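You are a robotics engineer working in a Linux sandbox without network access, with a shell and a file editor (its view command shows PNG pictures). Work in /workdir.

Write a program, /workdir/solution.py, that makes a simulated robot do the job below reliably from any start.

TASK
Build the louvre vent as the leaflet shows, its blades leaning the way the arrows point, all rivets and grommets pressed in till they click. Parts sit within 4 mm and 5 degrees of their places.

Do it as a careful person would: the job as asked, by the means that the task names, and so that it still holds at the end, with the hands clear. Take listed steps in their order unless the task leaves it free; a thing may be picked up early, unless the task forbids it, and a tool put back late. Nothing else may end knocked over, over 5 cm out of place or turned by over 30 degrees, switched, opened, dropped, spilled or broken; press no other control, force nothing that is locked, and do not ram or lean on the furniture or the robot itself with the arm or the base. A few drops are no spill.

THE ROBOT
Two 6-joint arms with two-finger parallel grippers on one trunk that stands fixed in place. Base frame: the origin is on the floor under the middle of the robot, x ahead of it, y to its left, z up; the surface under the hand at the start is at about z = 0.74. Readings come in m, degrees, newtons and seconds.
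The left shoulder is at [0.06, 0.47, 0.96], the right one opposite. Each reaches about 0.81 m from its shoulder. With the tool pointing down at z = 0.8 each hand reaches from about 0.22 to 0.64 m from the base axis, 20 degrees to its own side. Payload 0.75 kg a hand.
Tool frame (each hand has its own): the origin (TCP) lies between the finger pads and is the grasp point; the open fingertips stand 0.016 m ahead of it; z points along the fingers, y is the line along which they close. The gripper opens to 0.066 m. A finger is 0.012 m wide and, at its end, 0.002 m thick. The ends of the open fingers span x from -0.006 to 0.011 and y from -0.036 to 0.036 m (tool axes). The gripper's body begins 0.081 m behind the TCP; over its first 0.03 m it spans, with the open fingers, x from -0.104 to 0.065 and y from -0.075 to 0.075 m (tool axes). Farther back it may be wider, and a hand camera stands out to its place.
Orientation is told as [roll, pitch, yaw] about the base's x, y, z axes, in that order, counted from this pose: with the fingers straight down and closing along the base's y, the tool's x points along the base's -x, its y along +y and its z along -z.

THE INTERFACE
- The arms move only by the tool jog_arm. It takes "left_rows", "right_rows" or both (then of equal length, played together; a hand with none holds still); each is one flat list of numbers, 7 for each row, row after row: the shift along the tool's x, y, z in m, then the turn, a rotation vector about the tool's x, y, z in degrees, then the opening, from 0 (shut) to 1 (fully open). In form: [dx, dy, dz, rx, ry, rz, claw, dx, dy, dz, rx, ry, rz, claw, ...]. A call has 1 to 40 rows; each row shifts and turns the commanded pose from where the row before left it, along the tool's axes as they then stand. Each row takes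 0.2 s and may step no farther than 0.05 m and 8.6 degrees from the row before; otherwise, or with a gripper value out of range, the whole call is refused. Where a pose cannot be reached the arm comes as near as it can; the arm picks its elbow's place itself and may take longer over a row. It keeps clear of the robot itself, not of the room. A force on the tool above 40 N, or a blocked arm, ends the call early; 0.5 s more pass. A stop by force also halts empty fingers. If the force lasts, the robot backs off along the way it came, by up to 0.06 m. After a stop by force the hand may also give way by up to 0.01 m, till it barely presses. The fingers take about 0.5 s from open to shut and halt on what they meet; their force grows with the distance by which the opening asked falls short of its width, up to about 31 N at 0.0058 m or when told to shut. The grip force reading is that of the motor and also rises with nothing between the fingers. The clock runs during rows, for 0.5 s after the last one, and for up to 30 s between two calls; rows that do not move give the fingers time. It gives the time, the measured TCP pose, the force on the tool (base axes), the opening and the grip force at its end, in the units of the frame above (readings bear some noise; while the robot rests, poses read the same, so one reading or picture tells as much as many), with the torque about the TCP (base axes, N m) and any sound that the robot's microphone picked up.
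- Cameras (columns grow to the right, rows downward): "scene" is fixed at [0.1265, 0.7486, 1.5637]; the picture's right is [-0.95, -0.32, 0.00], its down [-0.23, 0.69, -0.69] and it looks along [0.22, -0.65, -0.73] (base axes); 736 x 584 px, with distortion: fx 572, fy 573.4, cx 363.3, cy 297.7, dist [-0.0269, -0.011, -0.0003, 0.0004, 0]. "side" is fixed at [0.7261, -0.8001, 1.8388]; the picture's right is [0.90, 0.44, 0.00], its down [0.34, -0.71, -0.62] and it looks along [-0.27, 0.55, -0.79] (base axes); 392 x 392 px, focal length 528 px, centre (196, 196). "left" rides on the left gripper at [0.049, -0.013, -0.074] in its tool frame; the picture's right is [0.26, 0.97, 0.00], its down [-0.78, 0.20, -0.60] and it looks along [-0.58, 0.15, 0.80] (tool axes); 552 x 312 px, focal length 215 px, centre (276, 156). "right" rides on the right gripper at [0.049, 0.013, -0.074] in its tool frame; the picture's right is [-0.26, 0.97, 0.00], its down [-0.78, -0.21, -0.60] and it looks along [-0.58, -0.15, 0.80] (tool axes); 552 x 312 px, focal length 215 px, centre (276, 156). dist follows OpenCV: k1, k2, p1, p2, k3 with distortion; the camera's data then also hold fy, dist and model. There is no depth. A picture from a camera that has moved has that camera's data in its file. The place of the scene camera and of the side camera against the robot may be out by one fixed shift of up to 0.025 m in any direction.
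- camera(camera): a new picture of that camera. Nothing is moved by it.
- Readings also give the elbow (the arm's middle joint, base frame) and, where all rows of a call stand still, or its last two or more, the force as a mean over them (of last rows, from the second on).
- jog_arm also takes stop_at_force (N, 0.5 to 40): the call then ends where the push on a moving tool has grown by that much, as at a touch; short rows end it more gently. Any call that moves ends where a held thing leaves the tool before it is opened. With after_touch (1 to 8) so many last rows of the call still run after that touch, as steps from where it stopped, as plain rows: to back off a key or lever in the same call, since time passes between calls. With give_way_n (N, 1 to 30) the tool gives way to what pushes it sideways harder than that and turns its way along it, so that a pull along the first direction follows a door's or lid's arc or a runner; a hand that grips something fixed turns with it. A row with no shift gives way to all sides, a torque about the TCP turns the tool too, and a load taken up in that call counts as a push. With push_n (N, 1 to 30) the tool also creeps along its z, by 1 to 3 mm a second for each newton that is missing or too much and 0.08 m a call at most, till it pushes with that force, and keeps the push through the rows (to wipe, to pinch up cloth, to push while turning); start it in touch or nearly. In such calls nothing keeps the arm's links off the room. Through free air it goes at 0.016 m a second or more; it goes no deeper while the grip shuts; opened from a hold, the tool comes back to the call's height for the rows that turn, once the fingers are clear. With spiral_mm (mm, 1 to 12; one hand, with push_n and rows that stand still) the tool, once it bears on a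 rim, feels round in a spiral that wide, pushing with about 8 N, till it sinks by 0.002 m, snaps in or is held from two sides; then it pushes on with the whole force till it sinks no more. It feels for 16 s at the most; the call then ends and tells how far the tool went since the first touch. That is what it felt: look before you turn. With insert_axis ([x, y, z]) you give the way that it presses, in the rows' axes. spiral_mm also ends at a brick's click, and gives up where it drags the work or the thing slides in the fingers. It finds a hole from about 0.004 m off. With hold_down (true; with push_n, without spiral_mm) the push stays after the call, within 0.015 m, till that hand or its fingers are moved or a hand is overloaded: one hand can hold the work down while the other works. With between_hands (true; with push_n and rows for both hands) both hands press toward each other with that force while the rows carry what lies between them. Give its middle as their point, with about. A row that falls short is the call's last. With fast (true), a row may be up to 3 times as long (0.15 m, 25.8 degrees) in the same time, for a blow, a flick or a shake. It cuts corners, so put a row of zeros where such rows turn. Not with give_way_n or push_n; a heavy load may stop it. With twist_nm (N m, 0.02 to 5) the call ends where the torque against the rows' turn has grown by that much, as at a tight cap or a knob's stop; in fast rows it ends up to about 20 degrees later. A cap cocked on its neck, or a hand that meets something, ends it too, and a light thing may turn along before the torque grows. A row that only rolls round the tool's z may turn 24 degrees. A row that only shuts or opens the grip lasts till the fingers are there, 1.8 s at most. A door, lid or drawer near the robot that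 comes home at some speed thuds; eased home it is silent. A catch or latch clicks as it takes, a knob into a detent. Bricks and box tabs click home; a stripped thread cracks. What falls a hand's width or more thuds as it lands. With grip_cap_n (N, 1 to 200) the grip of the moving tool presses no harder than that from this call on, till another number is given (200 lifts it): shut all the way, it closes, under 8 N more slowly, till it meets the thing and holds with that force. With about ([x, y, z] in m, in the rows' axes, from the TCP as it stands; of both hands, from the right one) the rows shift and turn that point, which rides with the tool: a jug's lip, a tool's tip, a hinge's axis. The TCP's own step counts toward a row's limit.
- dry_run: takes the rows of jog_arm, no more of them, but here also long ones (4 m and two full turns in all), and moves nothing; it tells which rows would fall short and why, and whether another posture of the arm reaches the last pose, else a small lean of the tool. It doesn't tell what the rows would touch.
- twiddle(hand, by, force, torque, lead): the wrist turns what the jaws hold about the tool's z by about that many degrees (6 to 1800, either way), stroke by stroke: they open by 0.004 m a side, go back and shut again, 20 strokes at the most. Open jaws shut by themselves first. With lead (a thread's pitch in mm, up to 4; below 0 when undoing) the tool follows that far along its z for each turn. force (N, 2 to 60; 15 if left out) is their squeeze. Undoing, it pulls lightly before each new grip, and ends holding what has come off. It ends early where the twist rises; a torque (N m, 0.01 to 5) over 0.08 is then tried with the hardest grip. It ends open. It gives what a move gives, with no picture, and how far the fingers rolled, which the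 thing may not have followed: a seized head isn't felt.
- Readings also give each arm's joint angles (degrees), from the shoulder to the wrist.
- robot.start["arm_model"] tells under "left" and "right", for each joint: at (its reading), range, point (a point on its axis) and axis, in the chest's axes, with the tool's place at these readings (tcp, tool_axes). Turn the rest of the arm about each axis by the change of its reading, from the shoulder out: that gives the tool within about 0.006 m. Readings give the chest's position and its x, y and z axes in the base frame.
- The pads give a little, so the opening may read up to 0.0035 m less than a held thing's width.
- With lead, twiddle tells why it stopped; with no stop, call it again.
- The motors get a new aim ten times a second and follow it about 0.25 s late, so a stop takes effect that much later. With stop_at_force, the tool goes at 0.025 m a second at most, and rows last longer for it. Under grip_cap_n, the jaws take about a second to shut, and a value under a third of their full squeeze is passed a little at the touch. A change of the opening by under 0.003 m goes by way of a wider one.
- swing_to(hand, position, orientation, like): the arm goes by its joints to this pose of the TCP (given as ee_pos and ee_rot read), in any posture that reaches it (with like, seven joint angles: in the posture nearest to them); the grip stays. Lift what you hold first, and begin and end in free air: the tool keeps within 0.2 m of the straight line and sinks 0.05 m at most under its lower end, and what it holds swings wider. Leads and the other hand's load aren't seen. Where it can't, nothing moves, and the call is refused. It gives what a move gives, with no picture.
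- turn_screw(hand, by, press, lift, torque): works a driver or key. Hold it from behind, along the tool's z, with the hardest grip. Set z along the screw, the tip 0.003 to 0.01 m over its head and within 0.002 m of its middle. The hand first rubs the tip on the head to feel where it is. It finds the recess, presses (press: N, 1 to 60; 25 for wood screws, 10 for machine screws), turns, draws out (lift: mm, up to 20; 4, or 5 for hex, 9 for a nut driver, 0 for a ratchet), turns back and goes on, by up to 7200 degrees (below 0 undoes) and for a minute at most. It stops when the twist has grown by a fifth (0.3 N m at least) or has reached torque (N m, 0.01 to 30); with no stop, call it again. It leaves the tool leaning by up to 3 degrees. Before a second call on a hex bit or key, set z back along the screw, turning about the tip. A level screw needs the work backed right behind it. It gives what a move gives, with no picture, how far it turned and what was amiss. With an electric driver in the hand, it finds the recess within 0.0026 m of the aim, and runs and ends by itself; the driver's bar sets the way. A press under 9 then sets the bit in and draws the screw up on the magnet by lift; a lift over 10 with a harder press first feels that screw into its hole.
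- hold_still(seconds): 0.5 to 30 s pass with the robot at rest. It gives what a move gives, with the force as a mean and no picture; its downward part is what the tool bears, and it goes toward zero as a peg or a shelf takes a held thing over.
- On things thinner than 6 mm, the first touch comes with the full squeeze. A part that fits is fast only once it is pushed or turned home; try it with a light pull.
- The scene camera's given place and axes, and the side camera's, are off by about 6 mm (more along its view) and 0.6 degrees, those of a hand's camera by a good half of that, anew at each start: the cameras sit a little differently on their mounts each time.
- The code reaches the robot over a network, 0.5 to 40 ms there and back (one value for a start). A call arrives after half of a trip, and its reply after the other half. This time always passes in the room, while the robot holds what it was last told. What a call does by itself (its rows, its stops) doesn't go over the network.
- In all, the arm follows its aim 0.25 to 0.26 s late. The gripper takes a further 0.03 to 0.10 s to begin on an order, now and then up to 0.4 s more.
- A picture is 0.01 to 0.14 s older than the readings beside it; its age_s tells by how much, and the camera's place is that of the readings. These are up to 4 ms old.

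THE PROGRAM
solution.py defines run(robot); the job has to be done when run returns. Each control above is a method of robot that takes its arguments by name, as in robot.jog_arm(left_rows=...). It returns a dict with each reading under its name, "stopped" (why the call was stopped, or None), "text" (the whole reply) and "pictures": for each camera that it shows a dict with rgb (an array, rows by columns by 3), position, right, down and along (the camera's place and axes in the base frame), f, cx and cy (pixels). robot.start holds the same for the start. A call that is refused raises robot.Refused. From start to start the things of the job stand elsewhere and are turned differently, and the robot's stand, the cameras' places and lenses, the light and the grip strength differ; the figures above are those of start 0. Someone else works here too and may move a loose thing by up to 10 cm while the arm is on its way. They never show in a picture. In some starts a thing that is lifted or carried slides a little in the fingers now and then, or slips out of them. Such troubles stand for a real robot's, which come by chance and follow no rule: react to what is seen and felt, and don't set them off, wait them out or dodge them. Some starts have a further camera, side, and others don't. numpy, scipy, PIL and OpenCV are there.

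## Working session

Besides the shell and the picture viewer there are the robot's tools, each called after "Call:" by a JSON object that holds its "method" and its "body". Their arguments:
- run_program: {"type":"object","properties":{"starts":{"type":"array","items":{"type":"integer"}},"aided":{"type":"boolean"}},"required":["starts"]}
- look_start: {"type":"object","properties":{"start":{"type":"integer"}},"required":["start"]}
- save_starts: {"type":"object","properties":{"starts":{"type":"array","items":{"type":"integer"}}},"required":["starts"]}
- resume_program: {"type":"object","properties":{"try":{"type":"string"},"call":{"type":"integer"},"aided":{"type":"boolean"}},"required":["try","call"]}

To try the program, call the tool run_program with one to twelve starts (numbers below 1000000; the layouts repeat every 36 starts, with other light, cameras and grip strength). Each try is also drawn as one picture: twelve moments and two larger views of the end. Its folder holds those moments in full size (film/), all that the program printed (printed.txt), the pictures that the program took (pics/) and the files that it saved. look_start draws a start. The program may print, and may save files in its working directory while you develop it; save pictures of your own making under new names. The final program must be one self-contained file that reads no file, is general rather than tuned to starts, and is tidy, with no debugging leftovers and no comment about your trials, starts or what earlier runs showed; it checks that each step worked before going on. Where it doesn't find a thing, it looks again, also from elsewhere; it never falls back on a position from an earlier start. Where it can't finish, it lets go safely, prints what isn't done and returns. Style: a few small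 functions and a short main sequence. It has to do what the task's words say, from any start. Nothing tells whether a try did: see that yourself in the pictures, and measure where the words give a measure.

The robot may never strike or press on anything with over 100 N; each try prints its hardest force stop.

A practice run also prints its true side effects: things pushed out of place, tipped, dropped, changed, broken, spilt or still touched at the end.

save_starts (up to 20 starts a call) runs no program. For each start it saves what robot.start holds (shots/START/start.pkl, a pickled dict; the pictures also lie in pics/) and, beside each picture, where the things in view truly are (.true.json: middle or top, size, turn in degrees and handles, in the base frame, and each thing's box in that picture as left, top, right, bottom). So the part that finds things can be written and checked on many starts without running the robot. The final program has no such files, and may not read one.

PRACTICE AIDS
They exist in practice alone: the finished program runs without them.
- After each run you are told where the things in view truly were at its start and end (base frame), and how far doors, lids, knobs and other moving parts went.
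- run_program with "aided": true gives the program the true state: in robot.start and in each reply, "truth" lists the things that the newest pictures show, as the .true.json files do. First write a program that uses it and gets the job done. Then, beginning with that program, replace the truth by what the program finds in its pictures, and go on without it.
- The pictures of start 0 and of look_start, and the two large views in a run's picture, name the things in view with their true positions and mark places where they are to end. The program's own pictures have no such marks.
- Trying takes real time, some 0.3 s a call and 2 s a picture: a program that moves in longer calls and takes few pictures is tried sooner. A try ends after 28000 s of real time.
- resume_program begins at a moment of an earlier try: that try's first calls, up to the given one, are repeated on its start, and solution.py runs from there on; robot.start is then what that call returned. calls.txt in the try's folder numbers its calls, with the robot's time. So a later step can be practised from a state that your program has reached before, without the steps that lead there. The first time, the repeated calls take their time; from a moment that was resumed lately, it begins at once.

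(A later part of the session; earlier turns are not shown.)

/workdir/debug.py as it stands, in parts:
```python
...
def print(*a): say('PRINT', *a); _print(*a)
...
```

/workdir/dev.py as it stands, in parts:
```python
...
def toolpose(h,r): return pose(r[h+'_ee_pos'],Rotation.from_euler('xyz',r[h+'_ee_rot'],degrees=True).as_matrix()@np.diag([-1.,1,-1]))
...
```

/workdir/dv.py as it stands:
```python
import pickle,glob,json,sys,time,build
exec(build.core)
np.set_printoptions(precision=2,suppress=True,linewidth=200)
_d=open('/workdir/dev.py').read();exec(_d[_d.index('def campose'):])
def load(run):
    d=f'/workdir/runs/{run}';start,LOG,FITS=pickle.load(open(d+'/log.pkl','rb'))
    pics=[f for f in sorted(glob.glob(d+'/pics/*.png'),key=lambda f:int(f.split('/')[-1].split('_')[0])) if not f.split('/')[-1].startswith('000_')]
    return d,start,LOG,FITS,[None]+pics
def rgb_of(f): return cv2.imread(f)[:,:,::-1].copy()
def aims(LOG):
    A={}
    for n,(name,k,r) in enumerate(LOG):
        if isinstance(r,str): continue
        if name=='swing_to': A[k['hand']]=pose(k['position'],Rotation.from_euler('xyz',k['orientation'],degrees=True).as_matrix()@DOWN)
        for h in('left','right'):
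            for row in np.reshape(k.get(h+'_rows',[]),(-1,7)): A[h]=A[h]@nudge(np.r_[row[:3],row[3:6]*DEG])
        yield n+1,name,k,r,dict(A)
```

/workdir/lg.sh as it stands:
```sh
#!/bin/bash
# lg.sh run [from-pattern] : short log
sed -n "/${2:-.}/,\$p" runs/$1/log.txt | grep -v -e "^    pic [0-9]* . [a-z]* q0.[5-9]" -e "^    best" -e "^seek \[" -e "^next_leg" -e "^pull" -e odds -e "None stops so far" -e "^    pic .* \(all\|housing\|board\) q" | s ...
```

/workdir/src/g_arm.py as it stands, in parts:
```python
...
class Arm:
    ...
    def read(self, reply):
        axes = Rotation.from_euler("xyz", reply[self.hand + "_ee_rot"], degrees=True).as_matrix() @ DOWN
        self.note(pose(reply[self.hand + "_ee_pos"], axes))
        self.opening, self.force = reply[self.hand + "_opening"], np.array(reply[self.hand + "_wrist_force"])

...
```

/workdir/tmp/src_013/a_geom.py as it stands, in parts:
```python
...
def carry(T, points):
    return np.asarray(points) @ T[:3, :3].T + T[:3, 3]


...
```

Call:
{"method": "run_program", "body": {"starts": [0,2,3,6,8,13,22,26,34,47,61,66], "aided": true}}

```text
start 0: the program ran to its end; ended at 1926 s after 1299 calls; force stops 0; side effects: none; picture: runs/014_start0/film.png
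truly, at the start (base frame, m): insect screen middle [0.567, -0.265, 0.761], turned -90.0 degrees; slotted blade comb middle [0.37, 0.02, 0.775], turned 0.0 degrees; slotted blade comb middle [0.315, 0.02, 0.775], turned 0.0 degrees; louvre blade middle [0.305, -0.265, 0.775], turned -90.0 degrees; louvre blade middle [0.336, -0.265, 0.775], turned -90.0 degrees; louvre blade middle [0.367, -0.265, 0.775], turned -90.0 degrees; louvre blade middle [0.398, -0.265, 0.775], turned -90.0 degrees; louvre blade middle [0.429, -0.265, 0.775], turned -90.0 degrees; louvre blade middle [0.46, -0.265, 0.775], turned -90.0 degrees; face frame middle [0.527, 0.386, 0.77], turned -109.0 degrees; push rivet middle [0.272, 0.297, 0.751], turned 102.0 degrees; rubber grommet middle [0.32, 0.375, 0.768], turned -90.0 degrees; push rivet middle [0.406, 0.191, 0.763], turned 177.0 degrees; rubber grommet middle [0.32, 0.32, 0.768], turned -90.0 degrees; push rivet middle [0.537, 0.219, 0.763], turned -71.0 degrees; rubber grommet middle [0.32, 0.265, 0.768], turned -90.0 degrees
truly, at the end (base frame, m): insect screen middle [0.527, 0.021, 0.771], turned -91.0 degrees; slotted blade comb middle [0.525, -0.066, 0.789], turned -91.0 degrees; slotted blade comb middle [0.527, 0.106, 0.789], turned -91.0 degrees; louvre blade middle [0.535, 0.019, 0.804], turned -91.0 degrees; louvre blade middle [0.559, 0.018, 0.804], turned -91.0 degrees; louvre blade middle [0.583, 0.018, 0.804], turned -91.0 degrees; louvre blade middle [0.463, 0.022, 0.804], turned -91.0 degrees; louvre blade middle [0.487, 0.021, 0.804], turned -91.0 degrees; louvre blade middle [0.511, 0.02, 0.804], turned -91.0 degrees; face frame middle [0.525, 0.02, 0.823], turned -91.0 degrees; push rivet middle [0.621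, 0.081, 0.816], turned -141.0 degrees; rubber grommet middle [0.472, 0.142, 0.764], turned -47.0 degrees; push rivet middle [0.619, -0.043, 0.816], turned 57.0 degrees; rubber grommet middle [0.582, 0.141, 0.764], turned -63.0 degrees; push rivet middle [0.431, -0.041, 0.816], turned -59.0 degrees; rubber grommet middle [0.47, -0.102, 0.764], turned -46.0 degrees
the frame does not go in; that was attempt 1
calls 1299 pics 458 sim 1926.1 cpu 319

start 2: the program ran to its end; ended at 1113 s after 600 calls; force stops 0; side effects: none; picture: runs/014_start2/film.png
truly, at the start (base frame, m): insect screen middle [0.567, -0.215, 0.761], turned -90.0 degrees; slotted blade comb middle [0.37, 0.07, 0.775], turned 0.0 degrees; slotted blade comb middle [0.315, 0.07, 0.775], turned 0.0 degrees; louvre blade middle [0.305, -0.215, 0.775], turned -90.0 degrees; louvre blade middle [0.336, -0.215, 0.775], turned -90.0 degrees; louvre blade middle [0.367, -0.215, 0.775], turned -90.0 degrees; louvre blade middle [0.398, -0.215, 0.775], turned -90.0 degrees; louvre blade middle [0.429, -0.215, 0.775], turned -90.0 degrees; louvre blade middle [0.46, -0.215, 0.775], turned -90.0 degrees; face frame middle [0.578, 0.431, 0.768], turned -180.0 degrees; push rivet middle [0.429, 0.416, 0.763], turned 77.0 degrees; rubber grommet middle [0.32, 0.425, 0.768], turned -90.0 degrees; push rivet middle [0.432, 0.505, 0.751], turned 80.0 degrees; rubber grommet middle [0.32, 0.37, 0.768], turned -90.0 degrees; push rivet middle [0.454, 0.359, 0.763], turned 13.0 degrees; rubber grommet middle [0.32, 0.315, 0.768], turned -90.0 degrees
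truly, at the end (base frame, m): insect screen middle [0.531, 0.077, 0.771], turned -88.0 degrees; slotted blade comb middle [0.533, -0.01, 0.789], turned -88.0 degrees; slotted blade comb middle [0.528, 0.161, 0.789], turned -88.0 degrees; louvre blade middle [0.32, -0.214, 0.776], turned -88.0 degrees; louvre blade middle [0.351, -0.213, 0.776], turned -88.0 degrees; louvre blade middle [0.381, -0.213, 0.775], turned -89.0 degrees; louvre blade middle [0.467, 0.073, 0.804], turned -88.0 degrees; louvre blade middle [0.491, 0.073, 0.804], turned -88.0 degrees; louvre blade middle [0.515, 0.074, 0.804], turned -88.0 degrees; face frame middle [0.579, 0.441, 0.768], turned -179.0 degrees; push rivet middle [0.375, 0.262, 0.765], turned 64.0 degrees; rubber grommet middle [0.473, 0.196, 0.764], turned 87.0 degrees; push rivet middle [0.371, 0.427, 0.765], turned -11.0 degrees; rubber grommet middle [0.583, 0.199, 0.764], turned -57.0 degrees; push rivet middle [0.374, 0.316, 0.765], turned 40.0 degrees; rubber grommet middle [0.48, -0.048, 0.764], turned -26.0 degrees
the blade does not sit in its place; that was attempt 1
the blade is not where it was; that was attempt 2
the blade could not be brought to its place; that was attempt 3
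the blade could not be brought to its place; that was attempt 4
the blade could not be brought to its place; that was attempt 5
Not done, because the blade could not be brought to its place: fit blades, fit frame, fit rivets
calls 600 pics 189 sim 1113.2 cpu 165

start 3: the program ran to its end; ended at 377 s after 143 calls; force stops 0; side effects: none; picture: runs/014_start3/film.png
truly, at the start (base frame, m): insect screen middle [0.567, -0.215, 0.761], turned -90.0 degrees; slotted blade comb middle [0.37, 0.07, 0.775], turned 0.0 degrees; slotted blade comb middle [0.315, 0.07, 0.775], turned 0.0 degrees; louvre blade middle [0.305, -0.215, 0.775], turned -90.0 degrees; louvre blade middle [0.336, -0.215, 0.775], turned -90.0 degrees; louvre blade middle [0.367, -0.215, 0.775], turned -90.0 degrees; louvre blade middle [0.398, -0.215, 0.775], turned -90.0 degrees; louvre blade middle [0.429, -0.215, 0.775], turned -90.0 degrees; louvre blade middle [0.46, -0.215, 0.775], turned -90.0 degrees; face frame middle [0.535, 0.355, 0.77], turned -90.0 degrees; push rivet middle [0.298, 0.198, 0.763], turned 118.0 degrees; rubber grommet middle [0.32, 0.425, 0.768], turned -90.0 degrees; push rivet middle [0.307, 0.458, 0.763], turned 154.0 degrees; rubber grommet middle [0.32, 0.37, 0.768], turned -90.0 degrees; push rivet middle [0.413, 0.358, 0.759], turned 88.0 degrees; rubber grommet middle [0.32, 0.315, 0.768], turned -90.0 degrees
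truly, at the end (base frame, m): insect screen middle [0.567, -0.215, 0.761], turned -90.0 degrees; slotted blade comb middle [0.37, 0.07, 0.775], turned 0.0 degrees; slotted blade comb middle [0.315, 0.07, 0.775], turned 0.0 degrees; louvre blade middle [0.305, -0.215, 0.775], turned -90.0 degrees; louvre blade middle [0.336, -0.215, 0.775], turned -90.0 degrees; louvre blade middle [0.367, -0.215, 0.775], turned -90.0 degrees; louvre blade middle [0.398, -0.215, 0.775], turned -90.0 degrees; louvre blade middle [0.429, -0.215, 0.775], turned -90.0 degrees; louvre blade middle [0.46, -0.215, 0.775], turned -90.0 degrees; face frame middle [0.535, 0.355, 0.77], turned -90.0 degrees; push rivet middle [0.375, 0.37, 0.765], turned 134.0 degrees; rubber grommet middle [0.32, 0.425, 0.768], turned -90.0 degrees; push rivet middle [0.375, 0.259, 0.765], turned 50.0 degrees; rubber grommet middle [0.32, 0.37, 0.768], turned -90.0 degrees; push rivet middle [0.347, 0.197, 0.759], turned -91.0 degrees; rubber grommet middle [0.32, 0.315, 0.768], turned -90.0 degrees
the left arm was stopped; that was attempt 1
the left arm was stopped; that was attempt 2
the left arm was stopped; that was attempt 3
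the left arm was stopped; that was attempt 4
the left arm was stopped; that was attempt 5
Not done, because the left arm was stopped: gather rivets, draw board near, gather rivets, fit grommets, fit screen, fit combs, fit blades, fit frame, fit rivets
calls 143 pics 41 sim 377.3 cpu 84

start 6: the program ran to its end; ended at 1358 s after 786 calls; force stops 0; side effects: none; picture: runs/014_start6/film.png
truly, at the start (base frame, m): insect screen middle [0.667, -0.315, 0.761], turned -90.0 degrees; slotted blade comb middle [0.47, -0.03, 0.775], turned 0.0 degrees; slotted blade comb middle [0.415, -0.03, 0.775], turned 0.0 degrees; louvre blade middle [0.405, -0.315, 0.775], turned -90.0 degrees; louvre blade middle [0.436, -0.315, 0.775], turned -90.0 degrees; louvre blade middle [0.467, -0.315, 0.775], turned -90.0 degrees; louvre blade middle [0.498, -0.315, 0.775], turned -90.0 degrees; louvre blade middle [0.529, -0.315, 0.775], turned -90.0 degrees; louvre blade middle [0.56, -0.315, 0.775], turned -90.0 degrees; face frame middle [0.639, 0.33, 0.77], turned 8.0 degrees; push rivet middle [0.515, 0.149, 0.763], turned -60.0 degrees; rubber grommet middle [0.42, 0.325, 0.768], turned -90.0 degrees; push rivet middle [0.387, 0.024, 0.763], turned 179.0 degrees; rubber grommet middle [0.42, 0.27, 0.768], turned -90.0 degrees; push rivet middle [0.4, 0.386, 0.751], turned 99.0 degrees; rubber grommet middle [0.42, 0.215, 0.768], turned -90.0 degrees
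truly, at the end (base frame, m): insect screen middle [0.622, -0.022, 0.771], turned -87.0 degrees; slotted blade comb middle [0.623, -0.109, 0.789], turned -88.0 degrees; slotted blade comb middle [0.616, 0.062, 0.789], turned -88.0 degrees; louvre blade middle [0.636, -0.033, 0.795], turned -102.0 degrees; louvre blade middle [0.652, -0.021, 0.804], turned -88.0 degrees; louvre blade middle [0.676, -0.022, 0.804], turned -88.0 degrees; louvre blade middle [0.556, -0.027, 0.804], turned -88.0 degrees; louvre blade middle [0.58, -0.025, 0.804], turned -88.0 degrees; louvre blade middle [0.604, -0.023, 0.804], turned -88.0 degrees; face frame middle [0.622, 0.338, 0.77], turned 11.0 degrees; push rivet middle [0.46, 0.215, 0.765], turned -61.0 degrees; rubber grommet middle [0.56, 0.097, 0.764], turned 162.0 degrees; push rivet middle [0.458, 0.27, 0.765], turned 170.0 degrees; rubber grommet middle [0.67, 0.101, 0.764], turned -177.0 degrees; push rivet middle [0.374, 0.391, 0.751], turned 98.0 degrees; rubber grommet middle [0.571, -0.147, 0.764], turned -148.0 degrees
the blade does not sit in its place; that was attempt 1
the blade is not where it was; that was attempt 2
the blade could not be brought to its place; that was attempt 3
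the blade could not be brought to its place; that was attempt 4
the blade could not be brought to its place; that was attempt 5
Not done, because the blade could not be brought to its place: fit blades, fit frame, fit rivets
calls 786 pics 266 sim 1357.5 cpu 224

start 8: the program ran to its end; ended at 1377 s after 933 calls; force stops 0; side effects: none; picture: runs/014_start8/film.png
truly, at the start (base frame, m): insect screen middle [0.617, -0.415, 0.761], turned -90.0 degrees; slotted blade comb middle [0.42, -0.13, 0.775], turned 0.0 degrees; slotted blade comb middle [0.365, -0.13, 0.775], turned 0.0 degrees; louvre blade middle [0.355, -0.415, 0.775], turned -90.0 degrees; louvre blade middle [0.386, -0.415, 0.775], turned -90.0 degrees; louvre blade middle [0.417, -0.415, 0.775], turned -90.0 degrees; louvre blade middle [0.448, -0.415, 0.775], turned -90.0 degrees; louvre blade middle [0.479, -0.415, 0.775], turned -90.0 degrees; louvre blade middle [0.51, -0.415, 0.775], turned -90.0 degrees; face frame middle [0.585, 0.155, 0.77], turned -90.0 degrees; push rivet middle [0.389, 0.274, 0.751], turned -18.0 degrees; rubber grommet middle [0.37, 0.225, 0.768], turned -90.0 degrees; push rivet middle [0.447, 0.313, 0.751], turned 141.0 degrees; rubber grommet middle [0.37, 0.17, 0.768], turned -90.0 degrees; push rivet middle [0.453, 0.251, 0.763], turned 159.0 degrees; rubber grommet middle [0.37, 0.115, 0.768], turned -90.0 degrees
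truly, at the end (base frame, m): insect screen middle [0.566, -0.131, 0.771], turned -91.0 degrees; slotted blade comb middle [0.564, -0.217, 0.789], turned -91.0 degrees; slotted blade comb middle [0.567, -0.046, 0.789], turned -91.0 degrees; louvre blade middle [0.344, -0.414, 0.775], turned -91.0 degrees; louvre blade middle [0.375, -0.414, 0.775], turned -91.0 degrees; louvre blade middle [0.434, -0.414, 0.769], turned -91.0 degrees; louvre blade middle [0.502, -0.131, 0.804], turned -91.0 degrees; louvre blade middle [0.526, -0.133, 0.804], turned -91.0 degrees; louvre blade middle [0.55, -0.133, 0.804], turned -91.0 degrees; face frame middle [0.583, 0.152, 0.77], turned -91.0 degrees; push rivet middle [0.42, 0.114, 0.765], turned -37.0 degrees; rubber grommet middle [0.513, -0.01, 0.764], turned -126.0 degrees; push rivet middle [0.421, 0.168, 0.765], turned 91.0 degrees; rubber grommet middle [0.623, -0.011, 0.764], turned -31.0 degrees; push rivet middle [0.422, 0.223, 0.765], turned 113.0 degrees; push rivet middle [0.419, 0.06, 0.765], turned 106.0 degrees
the blade is not seen over its place; that was attempt 1
the blade is not where it was; that was attempt 1
the blade is not where it was; that was attempt 2
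the blade could not be brought to its place; that was attempt 3
the blade could not be brought to its place; that was attempt 4
the blade could not be brought to its place; that was attempt 5
Not done, because the blade could not be brought to its place: fit blades, fit frame, fit rivets
calls 933 pics 297 sim 1377.2 cpu 230

start 13: the program ran to its end; ended at 2024 s after 1245 calls; force stops 0; side effects: none; picture: runs/014_start13/film.png
truly, at the start (base frame, m): insect screen middle [0.567, -0.315, 0.761], turned -90.0 degrees; slotted blade comb middle [0.37, -0.03, 0.775], turned 0.0 degrees; slotted blade comb middle [0.315, -0.03, 0.775], turned 0.0 degrees; louvre blade middle [0.305, -0.315, 0.775], turned -90.0 degrees; louvre blade middle [0.336, -0.315, 0.775], turned -90.0 degrees; louvre blade middle [0.367, -0.315, 0.775], turned -90.0 degrees; louvre blade middle [0.398, -0.315, 0.775], turned -90.0 degrees; louvre blade middle [0.429, -0.315, 0.775], turned -90.0 degrees; louvre blade middle [0.46, -0.315, 0.775], turned -90.0 degrees; face frame middle [0.551, 0.304, 0.769], turned -90.0 degrees; push rivet middle [0.498, 0.181, 0.763], turned 93.0 degrees; rubber grommet middle [0.32, 0.325, 0.768], turned -90.0 degrees; push rivet middle [0.443, 0.133, 0.763], turned 94.0 degrees; rubber grommet middle [0.32, 0.27, 0.768], turned -90.0 degrees; push rivet middle [0.354, 0.434, 0.747], turned 2.0 degrees; rubber grommet middle [0.32, 0.215, 0.768], turned -90.0 degrees
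truly, at the end (base frame, m): insect screen middle [0.517, -0.095, 0.771], turned -90.0 degrees; slotted blade comb middle [0.519, -0.182, 0.789], turned -90.0 degrees; slotted blade comb middle [0.517, -0.01, 0.789], turned -89.0 degrees; louvre blade middle [0.527, -0.096, 0.804], turned 90.0 degrees; louvre blade middle [0.551, -0.095, 0.804], turned -90.0 degrees; louvre blade middle [0.575, -0.095, 0.804], turned -90.0 degrees; louvre blade middle [0.455, -0.096, 0.804], turned -90.0 degrees; louvre blade middle [0.479, -0.095, 0.804], turned -90.0 degrees; louvre blade middle [0.503, -0.095, 0.804], turned -90.0 degrees; face frame middle [0.518, -0.096, 0.823], turned -90.0 degrees; push rivet middle [0.613, -0.157, 0.816], turned 39.0 degrees; rubber grommet middle [0.463, 0.026, 0.764], turned -74.0 degrees; push rivet middle [0.424, -0.034, 0.816], turned 93.0 degrees; rubber grommet middle [0.573, 0.027, 0.764], turned -90.0 degrees; push rivet middle [0.612, -0.033, 0.816], turned 83.0 degrees; rubber grommet middle [0.464, -0.218, 0.764], turned -120.0 degrees
the rivet is not where it was; that was attempt 1
the screen is not seen over its place; that was attempt 1
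the screen is not where it was; that was attempt 2
calls 1245 pics 360 sim 2024.1 cpu 298

start 22: the program ran to its end; ended at 1438 s after 829 calls; force stops 0; side effects: none; picture: runs/014_start22/film.png
truly, at the start (base frame, m): insect screen middle [0.562, -0.196, 0.761], turned -85.0 degrees; slotted blade comb middle [0.37, 0.07, 0.775], turned 0.0 degrees; slotted blade comb middle [0.315, 0.07, 0.775], turned 0.0 degrees; louvre blade middle [0.305, -0.215, 0.775], turned -90.0 degrees; louvre blade middle [0.336, -0.215, 0.775], turned -90.0 degrees; louvre blade middle [0.367, -0.215, 0.775], turned -90.0 degrees; louvre blade middle [0.398, -0.215, 0.775], turned -90.0 degrees; louvre blade middle [0.429, -0.215, 0.775], turned -90.0 degrees; louvre blade middle [0.46, -0.215, 0.775], turned -90.0 degrees; face frame middle [0.533, 0.439, 0.77], turned 29.0 degrees; push rivet middle [0.288, 0.476, 0.751], turned -90.0 degrees; rubber grommet middle [0.32, 0.425, 0.768], turned -90.0 degrees; push rivet middle [0.461, 0.236, 0.763], turned 102.0 degrees; rubber grommet middle [0.32, 0.37, 0.768], turned -90.0 degrees; push rivet middle [0.57, 0.266, 0.763], turned -172.0 degrees; rubber grommet middle [0.32, 0.315, 0.768], turned -90.0 degrees
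truly, at the end (base frame, m): insect screen middle [0.53, 0.083, 0.771], turned -89.0 degrees; slotted blade comb middle [0.531, -0.005, 0.789], turned -89.0 degrees; slotted blade comb middle [0.528, 0.167, 0.789], turned -89.0 degrees; louvre blade middle [0.538, 0.081, 0.804], turned -89.0 degrees; louvre blade middle [0.562, 0.081, 0.804], turned -89.0 degrees; louvre blade middle [0.586, 0.081, 0.804], turned -89.0 degrees; louvre blade middle [0.466, 0.08, 0.804], turned -89.0 degrees; louvre blade middle [0.49, 0.08, 0.804], turned -89.0 degrees; louvre blade middle [0.514, 0.082, 0.804], turned -89.0 degrees; face frame middle [0.53, 0.081, 0.823], turned -90.0 degrees; push rivet middle [0.437, 0.019, 0.816], turned -74.0 degrees; rubber grommet middle [0.474, 0.203, 0.764], turned 90.0 degrees; push rivet middle [0.625, 0.02, 0.816], turned 147.0 degrees; rubber grommet middle [0.584, 0.204, 0.764], turned 134.0 degrees; push rivet middle [0.623, 0.144, 0.816], turned 82.0 degrees; rubber grommet middle [0.476, -0.041, 0.764], turned -45.0 degrees
the screen is not where it was; that was attempt 1
calls 829 pics 277 sim 1438.1 cpu 218

start 26: the program ran to its end; ended at 1869 s after 1106 calls; force stops 0; side effects: none; picture: runs/014_start26/film.png
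truly, at the start (base frame, m): insect screen middle [0.667, -0.315, 0.761], turned -90.0 degrees; slotted blade comb middle [0.47, -0.03, 0.775], turned 0.0 degrees; slotted blade comb middle [0.415, -0.03, 0.775], turned 0.0 degrees; louvre blade middle [0.405, -0.315, 0.775], turned -90.0 degrees; louvre blade middle [0.436, -0.315, 0.775], turned -90.0 degrees; louvre blade middle [0.467, -0.315, 0.775], turned -90.0 degrees; louvre blade middle [0.498, -0.315, 0.775], turned -90.0 degrees; louvre blade middle [0.529, -0.315, 0.775], turned -90.0 degrees; louvre blade middle [0.56, -0.315, 0.775], turned -90.0 degrees; face frame middle [0.64, 0.273, 0.77], turned 11.0 degrees; push rivet middle [0.459, 0.467, 0.748], turned -142.0 degrees; rubber grommet middle [0.42, 0.325, 0.768], turned -90.0 degrees; push rivet middle [0.375, 0.035, 0.751], turned -131.0 degrees; rubber grommet middle [0.42, 0.27, 0.768], turned -90.0 degrees; push rivet middle [0.497, 0.407, 0.751], turned -120.0 degrees; rubber grommet middle [0.42, 0.215, 0.768], turned -90.0 degrees
truly, at the end (base frame, m): insect screen middle [0.624, -0.027, 0.771], turned -89.0 degrees; slotted blade comb middle [0.625, -0.114, 0.789], turned -88.0 degrees; slotted blade comb middle [0.619, 0.058, 0.789], turned -88.0 degrees; louvre blade middle [0.631, -0.029, 0.804], turned -88.0 degrees; louvre blade middle [0.655, -0.028, 0.804], turned -88.0 degrees; louvre blade middle [0.679, -0.027, 0.804], turned -88.0 degrees; louvre blade middle [0.559, -0.03, 0.804], turned -88.0 degrees; louvre blade middle [0.583, -0.03, 0.804], turned -88.0 degrees; louvre blade middle [0.607, -0.03, 0.804], turned -88.0 degrees; face frame middle [0.622, -0.029, 0.823], turned -88.0 degrees; push rivet middle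 [0.531, -0.093, 0.816], turned 161.0 degrees; rubber grommet middle [0.564, 0.092, 0.764], turned -44.0 degrees; push rivet middle [0.719, -0.087, 0.816], turned -148.0 degrees; rubber grommet middle [0.674, 0.096, 0.764], turned -60.0 degrees; push rivet middle [0.527, 0.031, 0.816], turned 139.0 degrees; push rivet middle [0.715, 0.037, 0.816], turned -101.0 degrees
the rivet does not go in; that was attempt 1
the left arm was stopped; that was attempt 1
the left arm was stopped; that was attempt 1
calls 1106 pics 316 sim 1868.5 cpu 273

start 34: the program ran to its end; ended at 1303 s after 710 calls; force stops 0; side effects: none; picture: runs/014_start34/film.png
truly, at the start (base frame, m): insect screen middle [0.567, -0.415, 0.761], turned -90.0 degrees; slotted blade comb middle [0.37, -0.13, 0.775], turned 0.0 degrees; slotted blade comb middle [0.315, -0.13, 0.775], turned 0.0 degrees; louvre blade middle [0.305, -0.415, 0.775], turned -90.0 degrees; louvre blade middle [0.336, -0.415, 0.775], turned -90.0 degrees; louvre blade middle [0.367, -0.415, 0.775], turned -90.0 degrees; louvre blade middle [0.398, -0.415, 0.775], turned -90.0 degrees; louvre blade middle [0.429, -0.415, 0.775], turned -90.0 degrees; louvre blade middle [0.46, -0.415, 0.775], turned -90.0 degrees; face frame middle [0.536, 0.167, 0.77], turned -93.0 degrees; push rivet middle [0.302, 0.343, 0.747], turned 180.0 degrees; rubber grommet middle [0.32, 0.225, 0.768], turned -90.0 degrees; push rivet middle [0.417, 0.305, 0.751], turned -63.0 degrees; rubber grommet middle [0.32, 0.17, 0.768], turned -90.0 degrees; push rivet middle [0.319, 0.004, 0.763], turned 54.0 degrees; rubber grommet middle [0.32, 0.115, 0.768], turned -90.0 degrees
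truly, at the end (base frame, m): insect screen middle [0.525, -0.129, 0.771], turned -90.0 degrees; slotted blade comb middle [0.524, -0.217, 0.789], turned -90.0 degrees; slotted blade comb middle [0.524, -0.044, 0.789], turned -90.0 degrees; louvre blade middle [0.532, -0.13, 0.804], turned 90.0 degrees; louvre blade middle [0.556, -0.13, 0.804], turned -90.0 degrees; louvre blade middle [0.58, -0.129, 0.804], turned -90.0 degrees; louvre blade middle [0.46, -0.13, 0.804], turned -90.0 degrees; louvre blade middle [0.484, -0.131, 0.804], turned -90.0 degrees; louvre blade middle [0.508, -0.129, 0.804], turned -90.0 degrees; face frame middle [0.523, -0.13, 0.823], turned -90.0 degrees; push rivet middle [0.375, 0.058, 0.765], turned -167.0 degrees; rubber grommet middle [0.469, -0.009, 0.764], turned -74.0 degrees; push rivet middle [0.374, 0.224, 0.765], turned -80.0 degrees; rubber grommet middle [0.579, -0.008, 0.764], turned -30.0 degrees; push rivet middle [0.374, 0.169, 0.765], turned 68.0 degrees; rubber grommet middle [0.469, -0.253, 0.764], turned -89.0 degrees
the rivet could not be brought to its place; that was attempt 1
the rivet could not be brought to its place; that was attempt 2
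the rivet could not be brought to its place; that was attempt 3
the rivet could not be brought to its place; that was attempt 4
the rivet could not be brought to its place; that was attempt 5
Not done, because the rivet could not be brought to its place: fit rivets
calls 710 pics 249 sim 1302.7 cpu 221

start 47: the program ran to its end; ended at 404 s after 142 calls; force stops 0; side effects: none; picture: runs/014_start47/film.png
truly, at the start (base frame, m): insect screen middle [0.567, -0.315, 0.761], turned -90.0 degrees; slotted blade comb middle [0.37, -0.03, 0.775], turned 0.0 degrees; slotted blade comb middle [0.315, -0.03, 0.775], turned 0.0 degrees; louvre blade middle [0.305, -0.315, 0.775], turned -90.0 degrees; louvre blade middle [0.336, -0.315, 0.775], turned -90.0 degrees; louvre blade middle [0.367, -0.315, 0.775], turned -90.0 degrees; louvre blade middle [0.398, -0.315, 0.775], turned -90.0 degrees; louvre blade middle [0.429, -0.315, 0.775], turned -90.0 degrees; louvre blade middle [0.46, -0.315, 0.775], turned -90.0 degrees; face frame middle [0.535, 0.255, 0.77], turned -90.0 degrees; push rivet middle [0.413, 0.216, 0.759], turned 89.0 degrees; rubber grommet middle [0.32, 0.325, 0.768], turned -90.0 degrees; push rivet middle [0.417, 0.384, 0.751], turned 99.0 degrees; rubber grommet middle [0.32, 0.27, 0.768], turned -90.0 degrees; push rivet middle [0.336, 0.424, 0.747], turned -172.0 degrees; rubber grommet middle [0.32, 0.215, 0.768], turned -90.0 degrees
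truly, at the end (base frame, m): insect screen middle [0.567, -0.315, 0.761], turned -90.0 degrees; slotted blade comb middle [0.37, -0.03, 0.775], turned 0.0 degrees; slotted blade comb middle [0.315, -0.03, 0.775], turned 0.0 degrees; louvre blade middle [0.305, -0.315, 0.775], turned -90.0 degrees; louvre blade middle [0.336, -0.315, 0.775], turned -90.0 degrees; louvre blade middle [0.367, -0.315, 0.775], turned -90.0 degrees; louvre blade middle [0.398, -0.315, 0.775], turned -90.0 degrees; louvre blade middle [0.429, -0.315, 0.775], turned -90.0 degrees; louvre blade middle [0.46, -0.315, 0.775], turned -90.0 degrees; face frame middle [0.535, 0.255, 0.77], turned -90.0 degrees; push rivet middle [0.347, 0.095, 0.759], turned -91.0 degrees; rubber grommet middle [0.32, 0.325, 0.768], turned -90.0 degrees; push rivet middle [0.376, 0.271, 0.765], turned 84.0 degrees; rubber grommet middle [0.32, 0.27, 0.768], turned -90.0 degrees; push rivet middle [0.375, 0.324, 0.765], turned 136.0 degrees; rubber grommet middle [0.32, 0.215, 0.768], turned -90.0 degrees
the left arm was stopped; that was attempt 1
the left arm was stopped; that was attempt 2
the left arm was stopped; that was attempt 3
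the left arm was stopped; that was attempt 4
the left arm was stopped; that was attempt 5
Not done, because the left arm was stopped: gather rivets, draw board near, gather rivets, fit grommets, fit screen, fit combs, fit blades, fit frame, fit rivets
calls 142 pics 38 sim 404.4 cpu 116

start 61: the program ran to its end; ended at 2604 s after 1826 calls; force stops 0; side effects: none; picture: runs/014_start61/film.png
truly, at the start (base frame, m): insect screen middle [0.567, -0.315, 0.761], turned -90.0 degrees; slotted blade comb middle [0.37, -0.03, 0.775], turned 0.0 degrees; slotted blade comb middle [0.315, -0.03, 0.775], turned 0.0 degrees; louvre blade middle [0.305, -0.315, 0.775], turned -90.0 degrees; louvre blade middle [0.336, -0.315, 0.775], turned -90.0 degrees; louvre blade middle [0.367, -0.315, 0.775], turned -90.0 degrees; louvre blade middle [0.398, -0.315, 0.775], turned -90.0 degrees; louvre blade middle [0.429, -0.315, 0.775], turned -90.0 degrees; louvre blade middle [0.46, -0.315, 0.775], turned -90.0 degrees; face frame middle [0.563, 0.337, 0.768], turned -93.0 degrees; push rivet middle [0.439, 0.197, 0.763], turned -40.0 degrees; rubber grommet middle [0.32, 0.325, 0.768], turned -90.0 degrees; push rivet middle [0.268, 0.296, 0.751], turned 0.0 degrees; rubber grommet middle [0.32, 0.27, 0.768], turned -90.0 degrees; push rivet middle [0.352, 0.418, 0.751], turned 90.0 degrees; rubber grommet middle [0.32, 0.215, 0.768], turned -90.0 degrees
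truly, at the end (base frame, m): insect screen middle [0.525, -0.026, 0.771], turned -88.0 degrees; slotted blade comb middle [0.526, -0.111, 0.789], turned -89.0 degrees; slotted blade comb middle [0.522, 0.06, 0.789], turned -89.0 degrees; louvre blade middle [0.532, -0.023, 0.804], turned -89.0 degrees; louvre blade middle [0.536, -0.022, 0.818], turned -103.0 degrees; louvre blade middle [0.58, -0.023, 0.804], turned -89.0 degrees; louvre blade middle [0.46, -0.025, 0.804], turned -89.0 degrees; louvre blade middle [0.484, -0.025, 0.804], turned -89.0 degrees; louvre blade middle [0.508, -0.024, 0.804], turned -89.0 degrees; face frame middle [0.549, 0.348, 0.768], turned -94.0 degrees; push rivet middle [0.37, 0.159, 0.765], turned -53.0 degrees; rubber grommet middle [0.466, 0.095, 0.764], turned 168.0 degrees; push rivet middle [0.364, 0.325, 0.765], turned 15.0 degrees; rubber grommet middle [0.575, 0.099, 0.764], turned -178.0 degrees; push rivet middle [0.366, 0.27, 0.765], turned 138.0 degrees; rubber grommet middle [0.473, -0.148, 0.764], turned -147.0 degrees
the frame does not go in; that was attempt 1
the frame does not go in; that was attempt 2
the frame does not go in; that was attempt 3
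the frame does not go in; that was attempt 4
the frame does not go in; that was attempt 5
Not done, because the frame does not go in: fit frame, fit rivets
calls 1826 pics 699 sim 2603.8 cpu 474

start 66: the program ran to its end; ended at 1471 s after 844 calls; force stops 0; side effects: none; picture: runs/014_start66/film.png
truly, at the start (base frame, m): insect screen middle [0.567, -0.315, 0.761], turned -90.0 degrees; slotted blade comb middle [0.37, -0.03, 0.775], turned 0.0 degrees; slotted blade comb middle [0.315, -0.03, 0.775], turned 0.0 degrees; louvre blade middle [0.305, -0.315, 0.775], turned -90.0 degrees; louvre blade middle [0.336, -0.315, 0.775], turned -90.0 degrees; louvre blade middle [0.367, -0.315, 0.775], turned -90.0 degrees; louvre blade middle [0.398, -0.315, 0.775], turned -90.0 degrees; louvre blade middle [0.429, -0.315, 0.775], turned -90.0 degrees; louvre blade middle [0.46, -0.315, 0.775], turned -90.0 degrees; face frame middle [0.53, 0.295, 0.77], turned 101.0 degrees; push rivet middle [0.313, 0.416, 0.747], turned 18.0 degrees; rubber grommet middle [0.32, 0.325, 0.768], turned -90.0 degrees; push rivet middle [0.363, 0.103, 0.763], turned -39.0 degrees; rubber grommet middle [0.32, 0.27, 0.768], turned -90.0 degrees; push rivet middle [0.273, 0.321, 0.751], turned 2.0 degrees; rubber grommet middle [0.32, 0.215, 0.768], turned -90.0 degrees
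truly, at the end (base frame, m): insect screen middle [0.518, -0.029, 0.771], turned -90.0 degrees; slotted blade comb middle [0.517, -0.116, 0.789], turned -90.0 degrees; slotted blade comb middle [0.516, 0.055, 0.789], turned -90.0 degrees; louvre blade middle [0.525, -0.032, 0.804], turned -90.0 degrees; louvre blade middle [0.549, -0.03, 0.804], turned -90.0 degrees; louvre blade middle [0.573, -0.029, 0.804], turned -90.0 degrees; louvre blade middle [0.453, -0.032, 0.804], turned -90.0 degrees; louvre blade middle [0.477, -0.031, 0.804], turned -90.0 degrees; louvre blade middle [0.501, -0.032, 0.804], turned -90.0 degrees; face frame middle [0.518, -0.03, 0.823], turned -90.0 degrees; push rivet middle [0.612, -0.092, 0.816], turned 141.0 degrees; rubber grommet middle [0.462, 0.091, 0.764], turned -45.0 degrees; push rivet middle [0.423, 0.031, 0.816], turned -142.0 degrees; rubber grommet middle [0.572, 0.092, 0.764], turned -45.0 degrees; push rivet middle [0.611, 0.032, 0.816], turned -52.0 degrees; rubber grommet middle [0.463, -0.153, 0.764], turned -166.0 degrees
the rivet is not where it was; that was attempt 1
calls 844 pics 276 sim 1470.5 cpu 213
```

```bash
cd /workdir; for s in 3 47; do echo == $s; grep -n -e "^next_move" -e "! call" -e TROUBLE -e "^take_hold" runs/014_start$s/log.txt | cut -c1-330 | sed 's/  */ /g' | head -14 | tail -8; done; echo; for s in 0 2 6 8 13 22 26 34 61 66; do echo == $s; grep "! call" runs/014_start$s/log.txt | grep -v "None heard: snap$" | sed 's/  */ /g' | cut -c1-200 | head -8; done
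```

```text
== 3
100:next_move -> [call 78 t187] rivet left cost 1.0 lean 10>10 from [-227.4 127.8 12. ] to [-150. 299.9 14. ] final True
101:next_move -> [call 78 t187] rivet left cost 1.0 lean 10>10 from [-227.4 127.8 12. ] to [-150. 299.9 14. ] final True
106:take_hold -> [call 87 t201] True rivet opening 13.6 err [-0.2 0.3 -0.5 -0.1 0. -0. ] q [ 47.1 18.7 125.4 11.1 25.5 -33.6]
121:next_move -> [call 100 t219] rivet left cost 28.2 lean 33>30 from [-111.8 288. 7.8] to [-180. 125. 7.3] final False
122:next_move -> [call 100 t219] rivet left cost 28.2 lean 33>30 from [-111.8 288. 7.8] to [-180. 125. 7.3] final False
127:take_hold -> [call 107 t262] True rivet opening 13.2 err [-0.3 0.2 -0.9 -0.2 -0. 0. ] q [ 33.2 22.4 133.3 -81.2 25.9 108.5]
140:next_move -> [call 119 t284] rivet left cost 2.9 lean 70>20 from [-179.3 126.5 6.6] to [-150. 354.9 14. ] final True
141: ! call 120 t291.9 None left hand out of reach, approached as far as the arm can: row 30 (row 30: the arm would meet the robot's body; short by 0.011 m and 1.0 degrees)
== 47
113:next_move -> [call 80 t219] rivet left cost 22.4 lean 30>30 from [-111.2 245.9 8. ] to [-180. 125. 7.3] final False
114:next_move -> [call 80 t219] rivet left cost 22.4 lean 30>30 from [-111.2 245.9 8. ] to [-180. 125. 7.3] final False
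119:take_hold -> [call 89 t263] True rivet opening 13.7 err [-0.7 0.2 0.1 -0.1 -0.3 0.4] q [ 44.1 28.3 118.9 -59.9 25. -76.5]
132:next_move -> [call 103 t287] rivet left cost 1.5 lean 70>20 from [-179.2 124.5 7.3] to [-150. 189.9 14. ] final True
133: ! call 105 t298.6 None the left wrist leant on something, up to 9 N
136: ! call 107 t299.8 None left hand out of reach, approached as far as the arm can: row 1 (row 1: the arm would meet the robot's body; short by 0.006 m and 0.0 degrees) | the left wrist leant on something, up to 9 N
137:TROUBLE [call 107 t300] take_hold the left arm was stopped
140: ! call 108 t300.9 None the left wrist leant on something, up to 9 N

== 0
== 2
== 6
== 8
 ! call 191 t347.3 None heard: pop
 ! call 255 t446.5 None heard: pop
== 13
== 22
== 26
 ! call 467 t856.2 None heard: pop
 ! call 602 t1052.6 None left hand out of reach, approached as far as the arm can: row 4 (row 4: the arm is stretched; short by 0.011 m and 0.0 degrees)
 ! call 841 t1434.8 stopped in row 1 (left hand): the held thing left the tool; the commanded pose is now the measured one stopped in row 1 (left hand): the held thing left the tool; the commanded pos
== 34
 ! call 195 t482.4 None heard: pop
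 ! call 244 t565.3 None heard: pop
== 61
 ! call 188 t362.6 None heard: pop
== 66
```

```bash
cd /workdir && cat > cl.py <<'E'
exec(open('dv.py').read())
run,a,b=sys.argv[1],int(sys.argv[2]),int(sys.argv[3])
d,start,LOG,FITS,pics=load(run)
for n,name,k,r,A in aims(LOG):
    if a<=n<=b and name!='camera':
        h=k.get('hand') or ('left' if 'left_rows' in k else 'right');T=toolpose(h,r)
        extra=[l for l in r['text'].split('\n') if not l.startswith(('t:','left_','right_','chest','left joints','right joints'))]
        print(n,h[0],len(k.get(h+'_rows',[]))//7,round(r['t']),(T[:3,3]*1e3).round(),'z',T[:3,2].round(2),'wrist',(carry(T,-.2*Z)*1e3).round(),'op',round(r[h+'_opening']*1e3,1),'F',np.round(r[h+'_wrist_force']),np.round(r[h+'_joint angles']),' '.join(extra)[-75:])
E
python3 cl.py 014_start3 118 126 | sed 's/  */ /g;s/\. / /g'; python3 cl.py 014_start47 103 112 | sed 's/  */ /g;s/\. / /g'; python3 cl.py 014_start26 600 603 | sed 's/  */ /g;s/\. / /g'
```

```text
118 l 5 284 [347 191 812.] z [-0.49 -0.01 -0.87] wrist [444 193 986.] op 39.6 F [-3 2 -1.] [ 36 38 0 88 18 79 -147.] 
120 l 37 292 [318 191 903.] z [ 0.93 -0 -0.36] wrist [131 192 975.] op 24.3 F [ 0 -0 2.] [ 76 15 0 134 -92 64 -27.] 30: the arm would meet the robot's body; short by 0.011 m and 1.0 degrees)
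121 l 8 295 [318 191 954.] z [ 0.93 -0.02 -0.35] wrist [ 131 194 1025.] op 65.7 F [-1 1 -1.] [ 76 6 0 134 -87 64 -38.] 
122 l 0 296 [318 191 954.] z [ 0.93 -0.02 -0.36] wrist [ 131 194 1025.] op 65.7 F [-0 2 0.] [ 75 6 0 134 -87 64 -38.] 
123 l 32 303 [464 91 961.] z [ 0.01 -0.02 -1 ] wrist [ 461 95 1161.] op 65.7 F [-6 6 -2.] [43 44 0 41 0 94 6.] 
125 l 38 310 [317 191 901.] z [ 0.93 -0.01 -0.37] wrist [131 193 975.] op 25.0 F [ 0 -1 2.] [ 76 15 0 135 -91 64 -28.] 31: the arm would meet the robot's body; short by 0.017 m and 0.0 degrees)
126 l 8 314 [318 191 953.] z [ 0.93 -0.01 -0.36] wrist [ 132 193 1025.] op 66.2 F [ 0 -1 0.] [ 76 6 0 133 -87 65 -39.] 
104 l 40 297 [337 114 876.] z [ 0.93 0.09 -0.36] wrist [152 96 948.] op 24.5 F [-1 1 1.] [ 76 31 0 112 -83 68 -40.] 
105 l 6 299 [338 116 820.] z [ 0.93 0.09 -0.35] wrist [151 98 890.] op 24.5 F [-2 4 2.] [ 76 40 0 111 -87 68 -31.] the left wrist leant on something, up to 9 N
107 l 7 300 [338 115 820.] z [ 0.93 0.09 -0.35] wrist [151 97 889.] op 24.5 F [-1 4 5.] [ 76 40 0 111 -87 68 -30.] rt by 0.006 m and 0.0 degrees) the left wrist leant on something, up to 9 N
108 l 3 301 [338 115 820.] z [ 0.93 0.09 -0.35] wrist [151 97 890.] op 29.5 F [-1 6 4.] [ 76 40 0 111 -87 68 -30.] the left wrist leant on something, up to 9 N
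109 l 6 303 [338 111 850.] z [ 0.93 0.08 -0.35] wrist [151 95 920.] op 29.5 F [ 0 -1 -2.] [ 76 35 0 112 -86 68 -34.] the left wrist leant on something, up to 8 N
110 l 10 306 [336 108 934.] z [ 0.93 0.07 -0.36] wrist [ 150 95 1005.] op 65.4 F [-0 2 -0.] [ 76 23 0 112 -81 69 -47.] 
111 l 0 307 [336 109 934.] z [ 0.93 0.07 -0.36] wrist [ 150 95 1005.] op 65.4 F [-0 1 0.] [ 76 23 0 112 -81 69 -47.] 
112 l 31 314 [433 42 937.] z [ 0.09 -0.19 -0.98] wrist [ 415 81 1133.] op 65.4 F [-3 4 -2.] [48 37 0 58 4 73 2.] 
600 l 5 1050 [469 51 891.] z [ 0.04 -0.01 -1 ] wrist [ 461 53 1091.] op 36.2 F [-5 5 -1.] [46 54 0 35 -1 89 50.] 
602 l 40 1053 [453 66 916.] z [-0.06 0.09 -0.99] wrist [ 465 48 1115.] op 36.2 F [ 0 -0 -2.] [ 46 62 0 16 -1 109 50.] can: row 4 (row 4: the arm is stretched; short by 0.011 m and 0.0 degrees)
603 r 20 1058 [ 346 -424 982.] z [ 0.21 -0.04 -0.98] wrist [ 303 -416 1177.] op 12.2 F [2 1 0.] [ 12 -18 0 125 -6 62 5.] 
```

```bash
cd /workdir && sed -i 's/ -e "^seek \\\[" / -e "^seek \\[" -e "^    pic .* comb q" -e "heard: snap$" /' lg.sh; for s in 2 6 8; do echo == $s; ./lg.sh 014_start$s "next_move.*blade" | grep -B16 -A9 -m1 "TROUBLE" | cut -c1-140; done
```

```text
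== 2
 lined [476 t888] [0.1 -0.9 -0.8 -0.3 0.1 0]
 at 31 lag 0.6 [0.4 -0.5 0.3 -0.1 -0.2 0.1] F [0 0 2]
 at 25 lag 1.5 [1.5 1.1 0.3 0.3 -0.2 0.4] F [-2 -4 1]
 at 19 lag 0.5 [1 -0.1 -0.3 0.3 -0.1 0.1] F [-4 -8 1]
 at 13 lag 0.7 [0 -0.2 0.4 0.2 0 0.2] F [-4 -7 1]
sits [492 t903] True blade [0.4 0.1 -2.9 0.1 -0.1 0.3]
next_move [492 t903] blade right cost 3.8 lean 10>38 from [-127 -285.5 0] to [-49 -0.2 33.8] final True
take_hold [503 t925] True blade opening 1.1 err [-0.5 0.2 -0.4 -0.1 -0.1 -0.3]
 lined [515 t948] [0 0.7 -0.8 0.1 0 0.2]
 at 31 lag 2.0 [0.6 0.4 1.5 0.6 -0.2 0.5] F [0 1 2]
 at 25 lag 2.6 [0.5 0.4 2.4 0.5 -0.2 0.5] F [-3 -8 0]
 at 19 lag 1.6 [0.9 0.8 1.6 0.1 0.1 0.3] F [-4 -7 0]
 at 13 lag 2.2 [0.5 1.5 2.3 0.3 0.2 0.3] F [-4 -7 1]
sits [531 t962] False blade [0.4 0.2 -4.4 0 0.1 0.3]
thumb [531 t962] 
sits [538 t972] False blade [0.6 0.2 -5.3 0 0.2 0.5]
TROUBLE [538 t972] put the blade does not sit in its place
PRINT the blade does not sit in its place; that was attempt 1
recover [538 t972] 
next_move [543 t990] blade left cost 19.5 lean 36>37 from [-45.4 -0.5 29.6] to [-49 -0.2 33.8] final True
take_hold [554 t1009] False blade opening 0.0 err [-1.1 2.9 -3.3 -0.1 -0.2 -0.3]
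TROUBLE [554 t1009] pick the blade is not where it was
PRINT the blade is not where it was; that was attempt 2
recover [554 t1009] 
seek [560 t1024] [[-96.0, 5.0, 0.0, 1.0, 179]]
next_move [560 t1024] blade NO PLAN
== 6
 at 19 lag 4.2 [-0.3 -1 0.9 -1.7 0.1 -1.3] F [-1 1 2]
 at 19 lag 4.3 [2.1 -5.6 -2.9 -2.7 0 -2] F [4 6 0]
 lined [668 t1147] [-0.2 -0.4 -0.8 -0.3 0 0.3] aside [0.1 -0.7]
 at 31 lag 3.6 [0.1 -2.4 0.2 -1.7 0.3 -1.4] F [0 1 2]
 at 31 lag 4.2 [0.6 -4.8 -5.7 -1.4 0.5 -1.1] F [-1 2 2]
 lined [679 t1157] [0.1 0.2 0 0 0 0] aside [0.5 0.7]
 at 31 lag 1.2 [-0.1 -0.7 -0.1 -0.6 0.1 -0.5] F [-2 -4 2]
 at 25 lag 2.3 [-0.1 1.5 1.4 0.6 0.1 0.4] F [-4 -3 2]
 at 19 lag 2.0 [0.2 1 2 -0.4 0 0] F [-2 -3 3]
 at 13 lag 4.8 [-0.2 0.8 3.1 -1.2 -0.2 -0.8] F [-1 0 4]
 at 13 lag 1.5 [1.9 -1.5 -0.7 -1.2 0 -0.9] F [1 3 4]
 pic 250 l blade q0.40 [0 0 0 0 0 0]
sits [698 t1173] False blade [0 0 0 0 0 0]
thumb [698 t1173] 
 pic 251 l blade q0.24 [0 0 0 0 0 0]
sits [704 t1182] False blade [0 0 0 0 0 0]
TROUBLE [704 t1182] put the blade does not sit in its place
PRINT the blade does not sit in its place; that was attempt 1
recover [704 t1182] 
next_move [709 t1196] blade right cost 17.6 lean 36>36 from [22.4 -0.5 34] to [23.4 0 34.3] final True
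 pic 253 r blade q0.28 [0 0 0 0 0 0]
take_hold [712 t1211] False blade opening 13.0 err [-2.1 -34.6 -43.1 0.2 0.1 -0.1]
TROUBLE [712 t1211] pick the blade is not where it was
PRINT the blade is not where it was; that was attempt 2
recover [712 t1211] 
seek [719 t1233] [[-76.0, -20.0, -0.0, 1.0, 0]]
== 8
 at 25 lag 1.6 [0.6 0.3 1.5 0.2 -0.2 0.5] F [-3 -6 2]
 at 19 lag 4.4 [0.1 2.8 3.8 0.8 -0.1 0.4] F [-5 -7 4]
 at 19 lag 2.2 [1.1 1.8 2.3 0.4 -0.2 0.3] F [-4 -4 4]
 pic 193 l blade q0.45/0.54 [0 0 0 0 0 0]
 at 13 lag 5.1 [0.3 1.9 6.3 0.2 -0.8 0] F [-7 -10 9]
 at 13 lag 4.7 [0.8 1.5 6.2 0 -0.8 0.2] F [-3 3 10]
 lined [590 t892] [-1.3 -0.5 0.4 -0.1 -0.1 -0.2] aside [-1 -0.2]
 at 32 lag 3.7 [0.7 0 2.2 0.8 -0.3 1.4] F [1 0 3]
 at 32 lag 2.5 [2.9 -0.6 0.2 0.3 0 0.8] F [-2 -5 1]
 at 26 lag 2.1 [1.7 0.5 1.5 0 -0.1 0.4] F [-2 -7 2]
 pic 205 l blade q0.49/0.49 [0 -0.1 0 0.1 0 0]
 at 20 lag 2.8 [0.9 0.6 4 0 -0.3 0.2] F [-4 -7 6]
 at 20 lag 2.6 [1.7 -1 2.3 -0.1 -0.4 0.3] F [1 3 5]
 at 14 lag 4.9 [-0.2 -0.1 5.6 -0.3 -0.3 0.1] F [-8 -9 7]
 at 14 lag 4.5 [-0.3 0 5.1 -0.2 -0.3 0.1] F [-4 2 12]
 pic 213 l blade q0.46/0.55 [0 0 0 0 0 0]
TROUBLE [617 t913] put the blade is not seen over its place
PRINT the blade is not seen over its place; that was attempt 1
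recover [617 t913] 
put_back [617 t913] 
 pic 215 r blade WIDE q0.32/0.74 [-0.8 6.6 1.1 12.4 0.5 -2.6]
 lined [624 t930] [-0.3 0.4 -0.2 0 0 0]
 at 9 lag 1.0 [-0.8 0.9 0.5 0.2 0 -0.1] F [-1 -1 2]
 at 0 lag 3.2 [-0.4 0.3 3 0.1 0 0.1] F [-5 -2 8]
 at 0 lag 3.1 [-0.1 0.3 2.9 0.1 -0.1 -0.1] F [-7 -2 12]
 lined [631 t938] [-1.1 0.9 0.1 0.2 -0.1 0] aside [-0.4 0.3]
```

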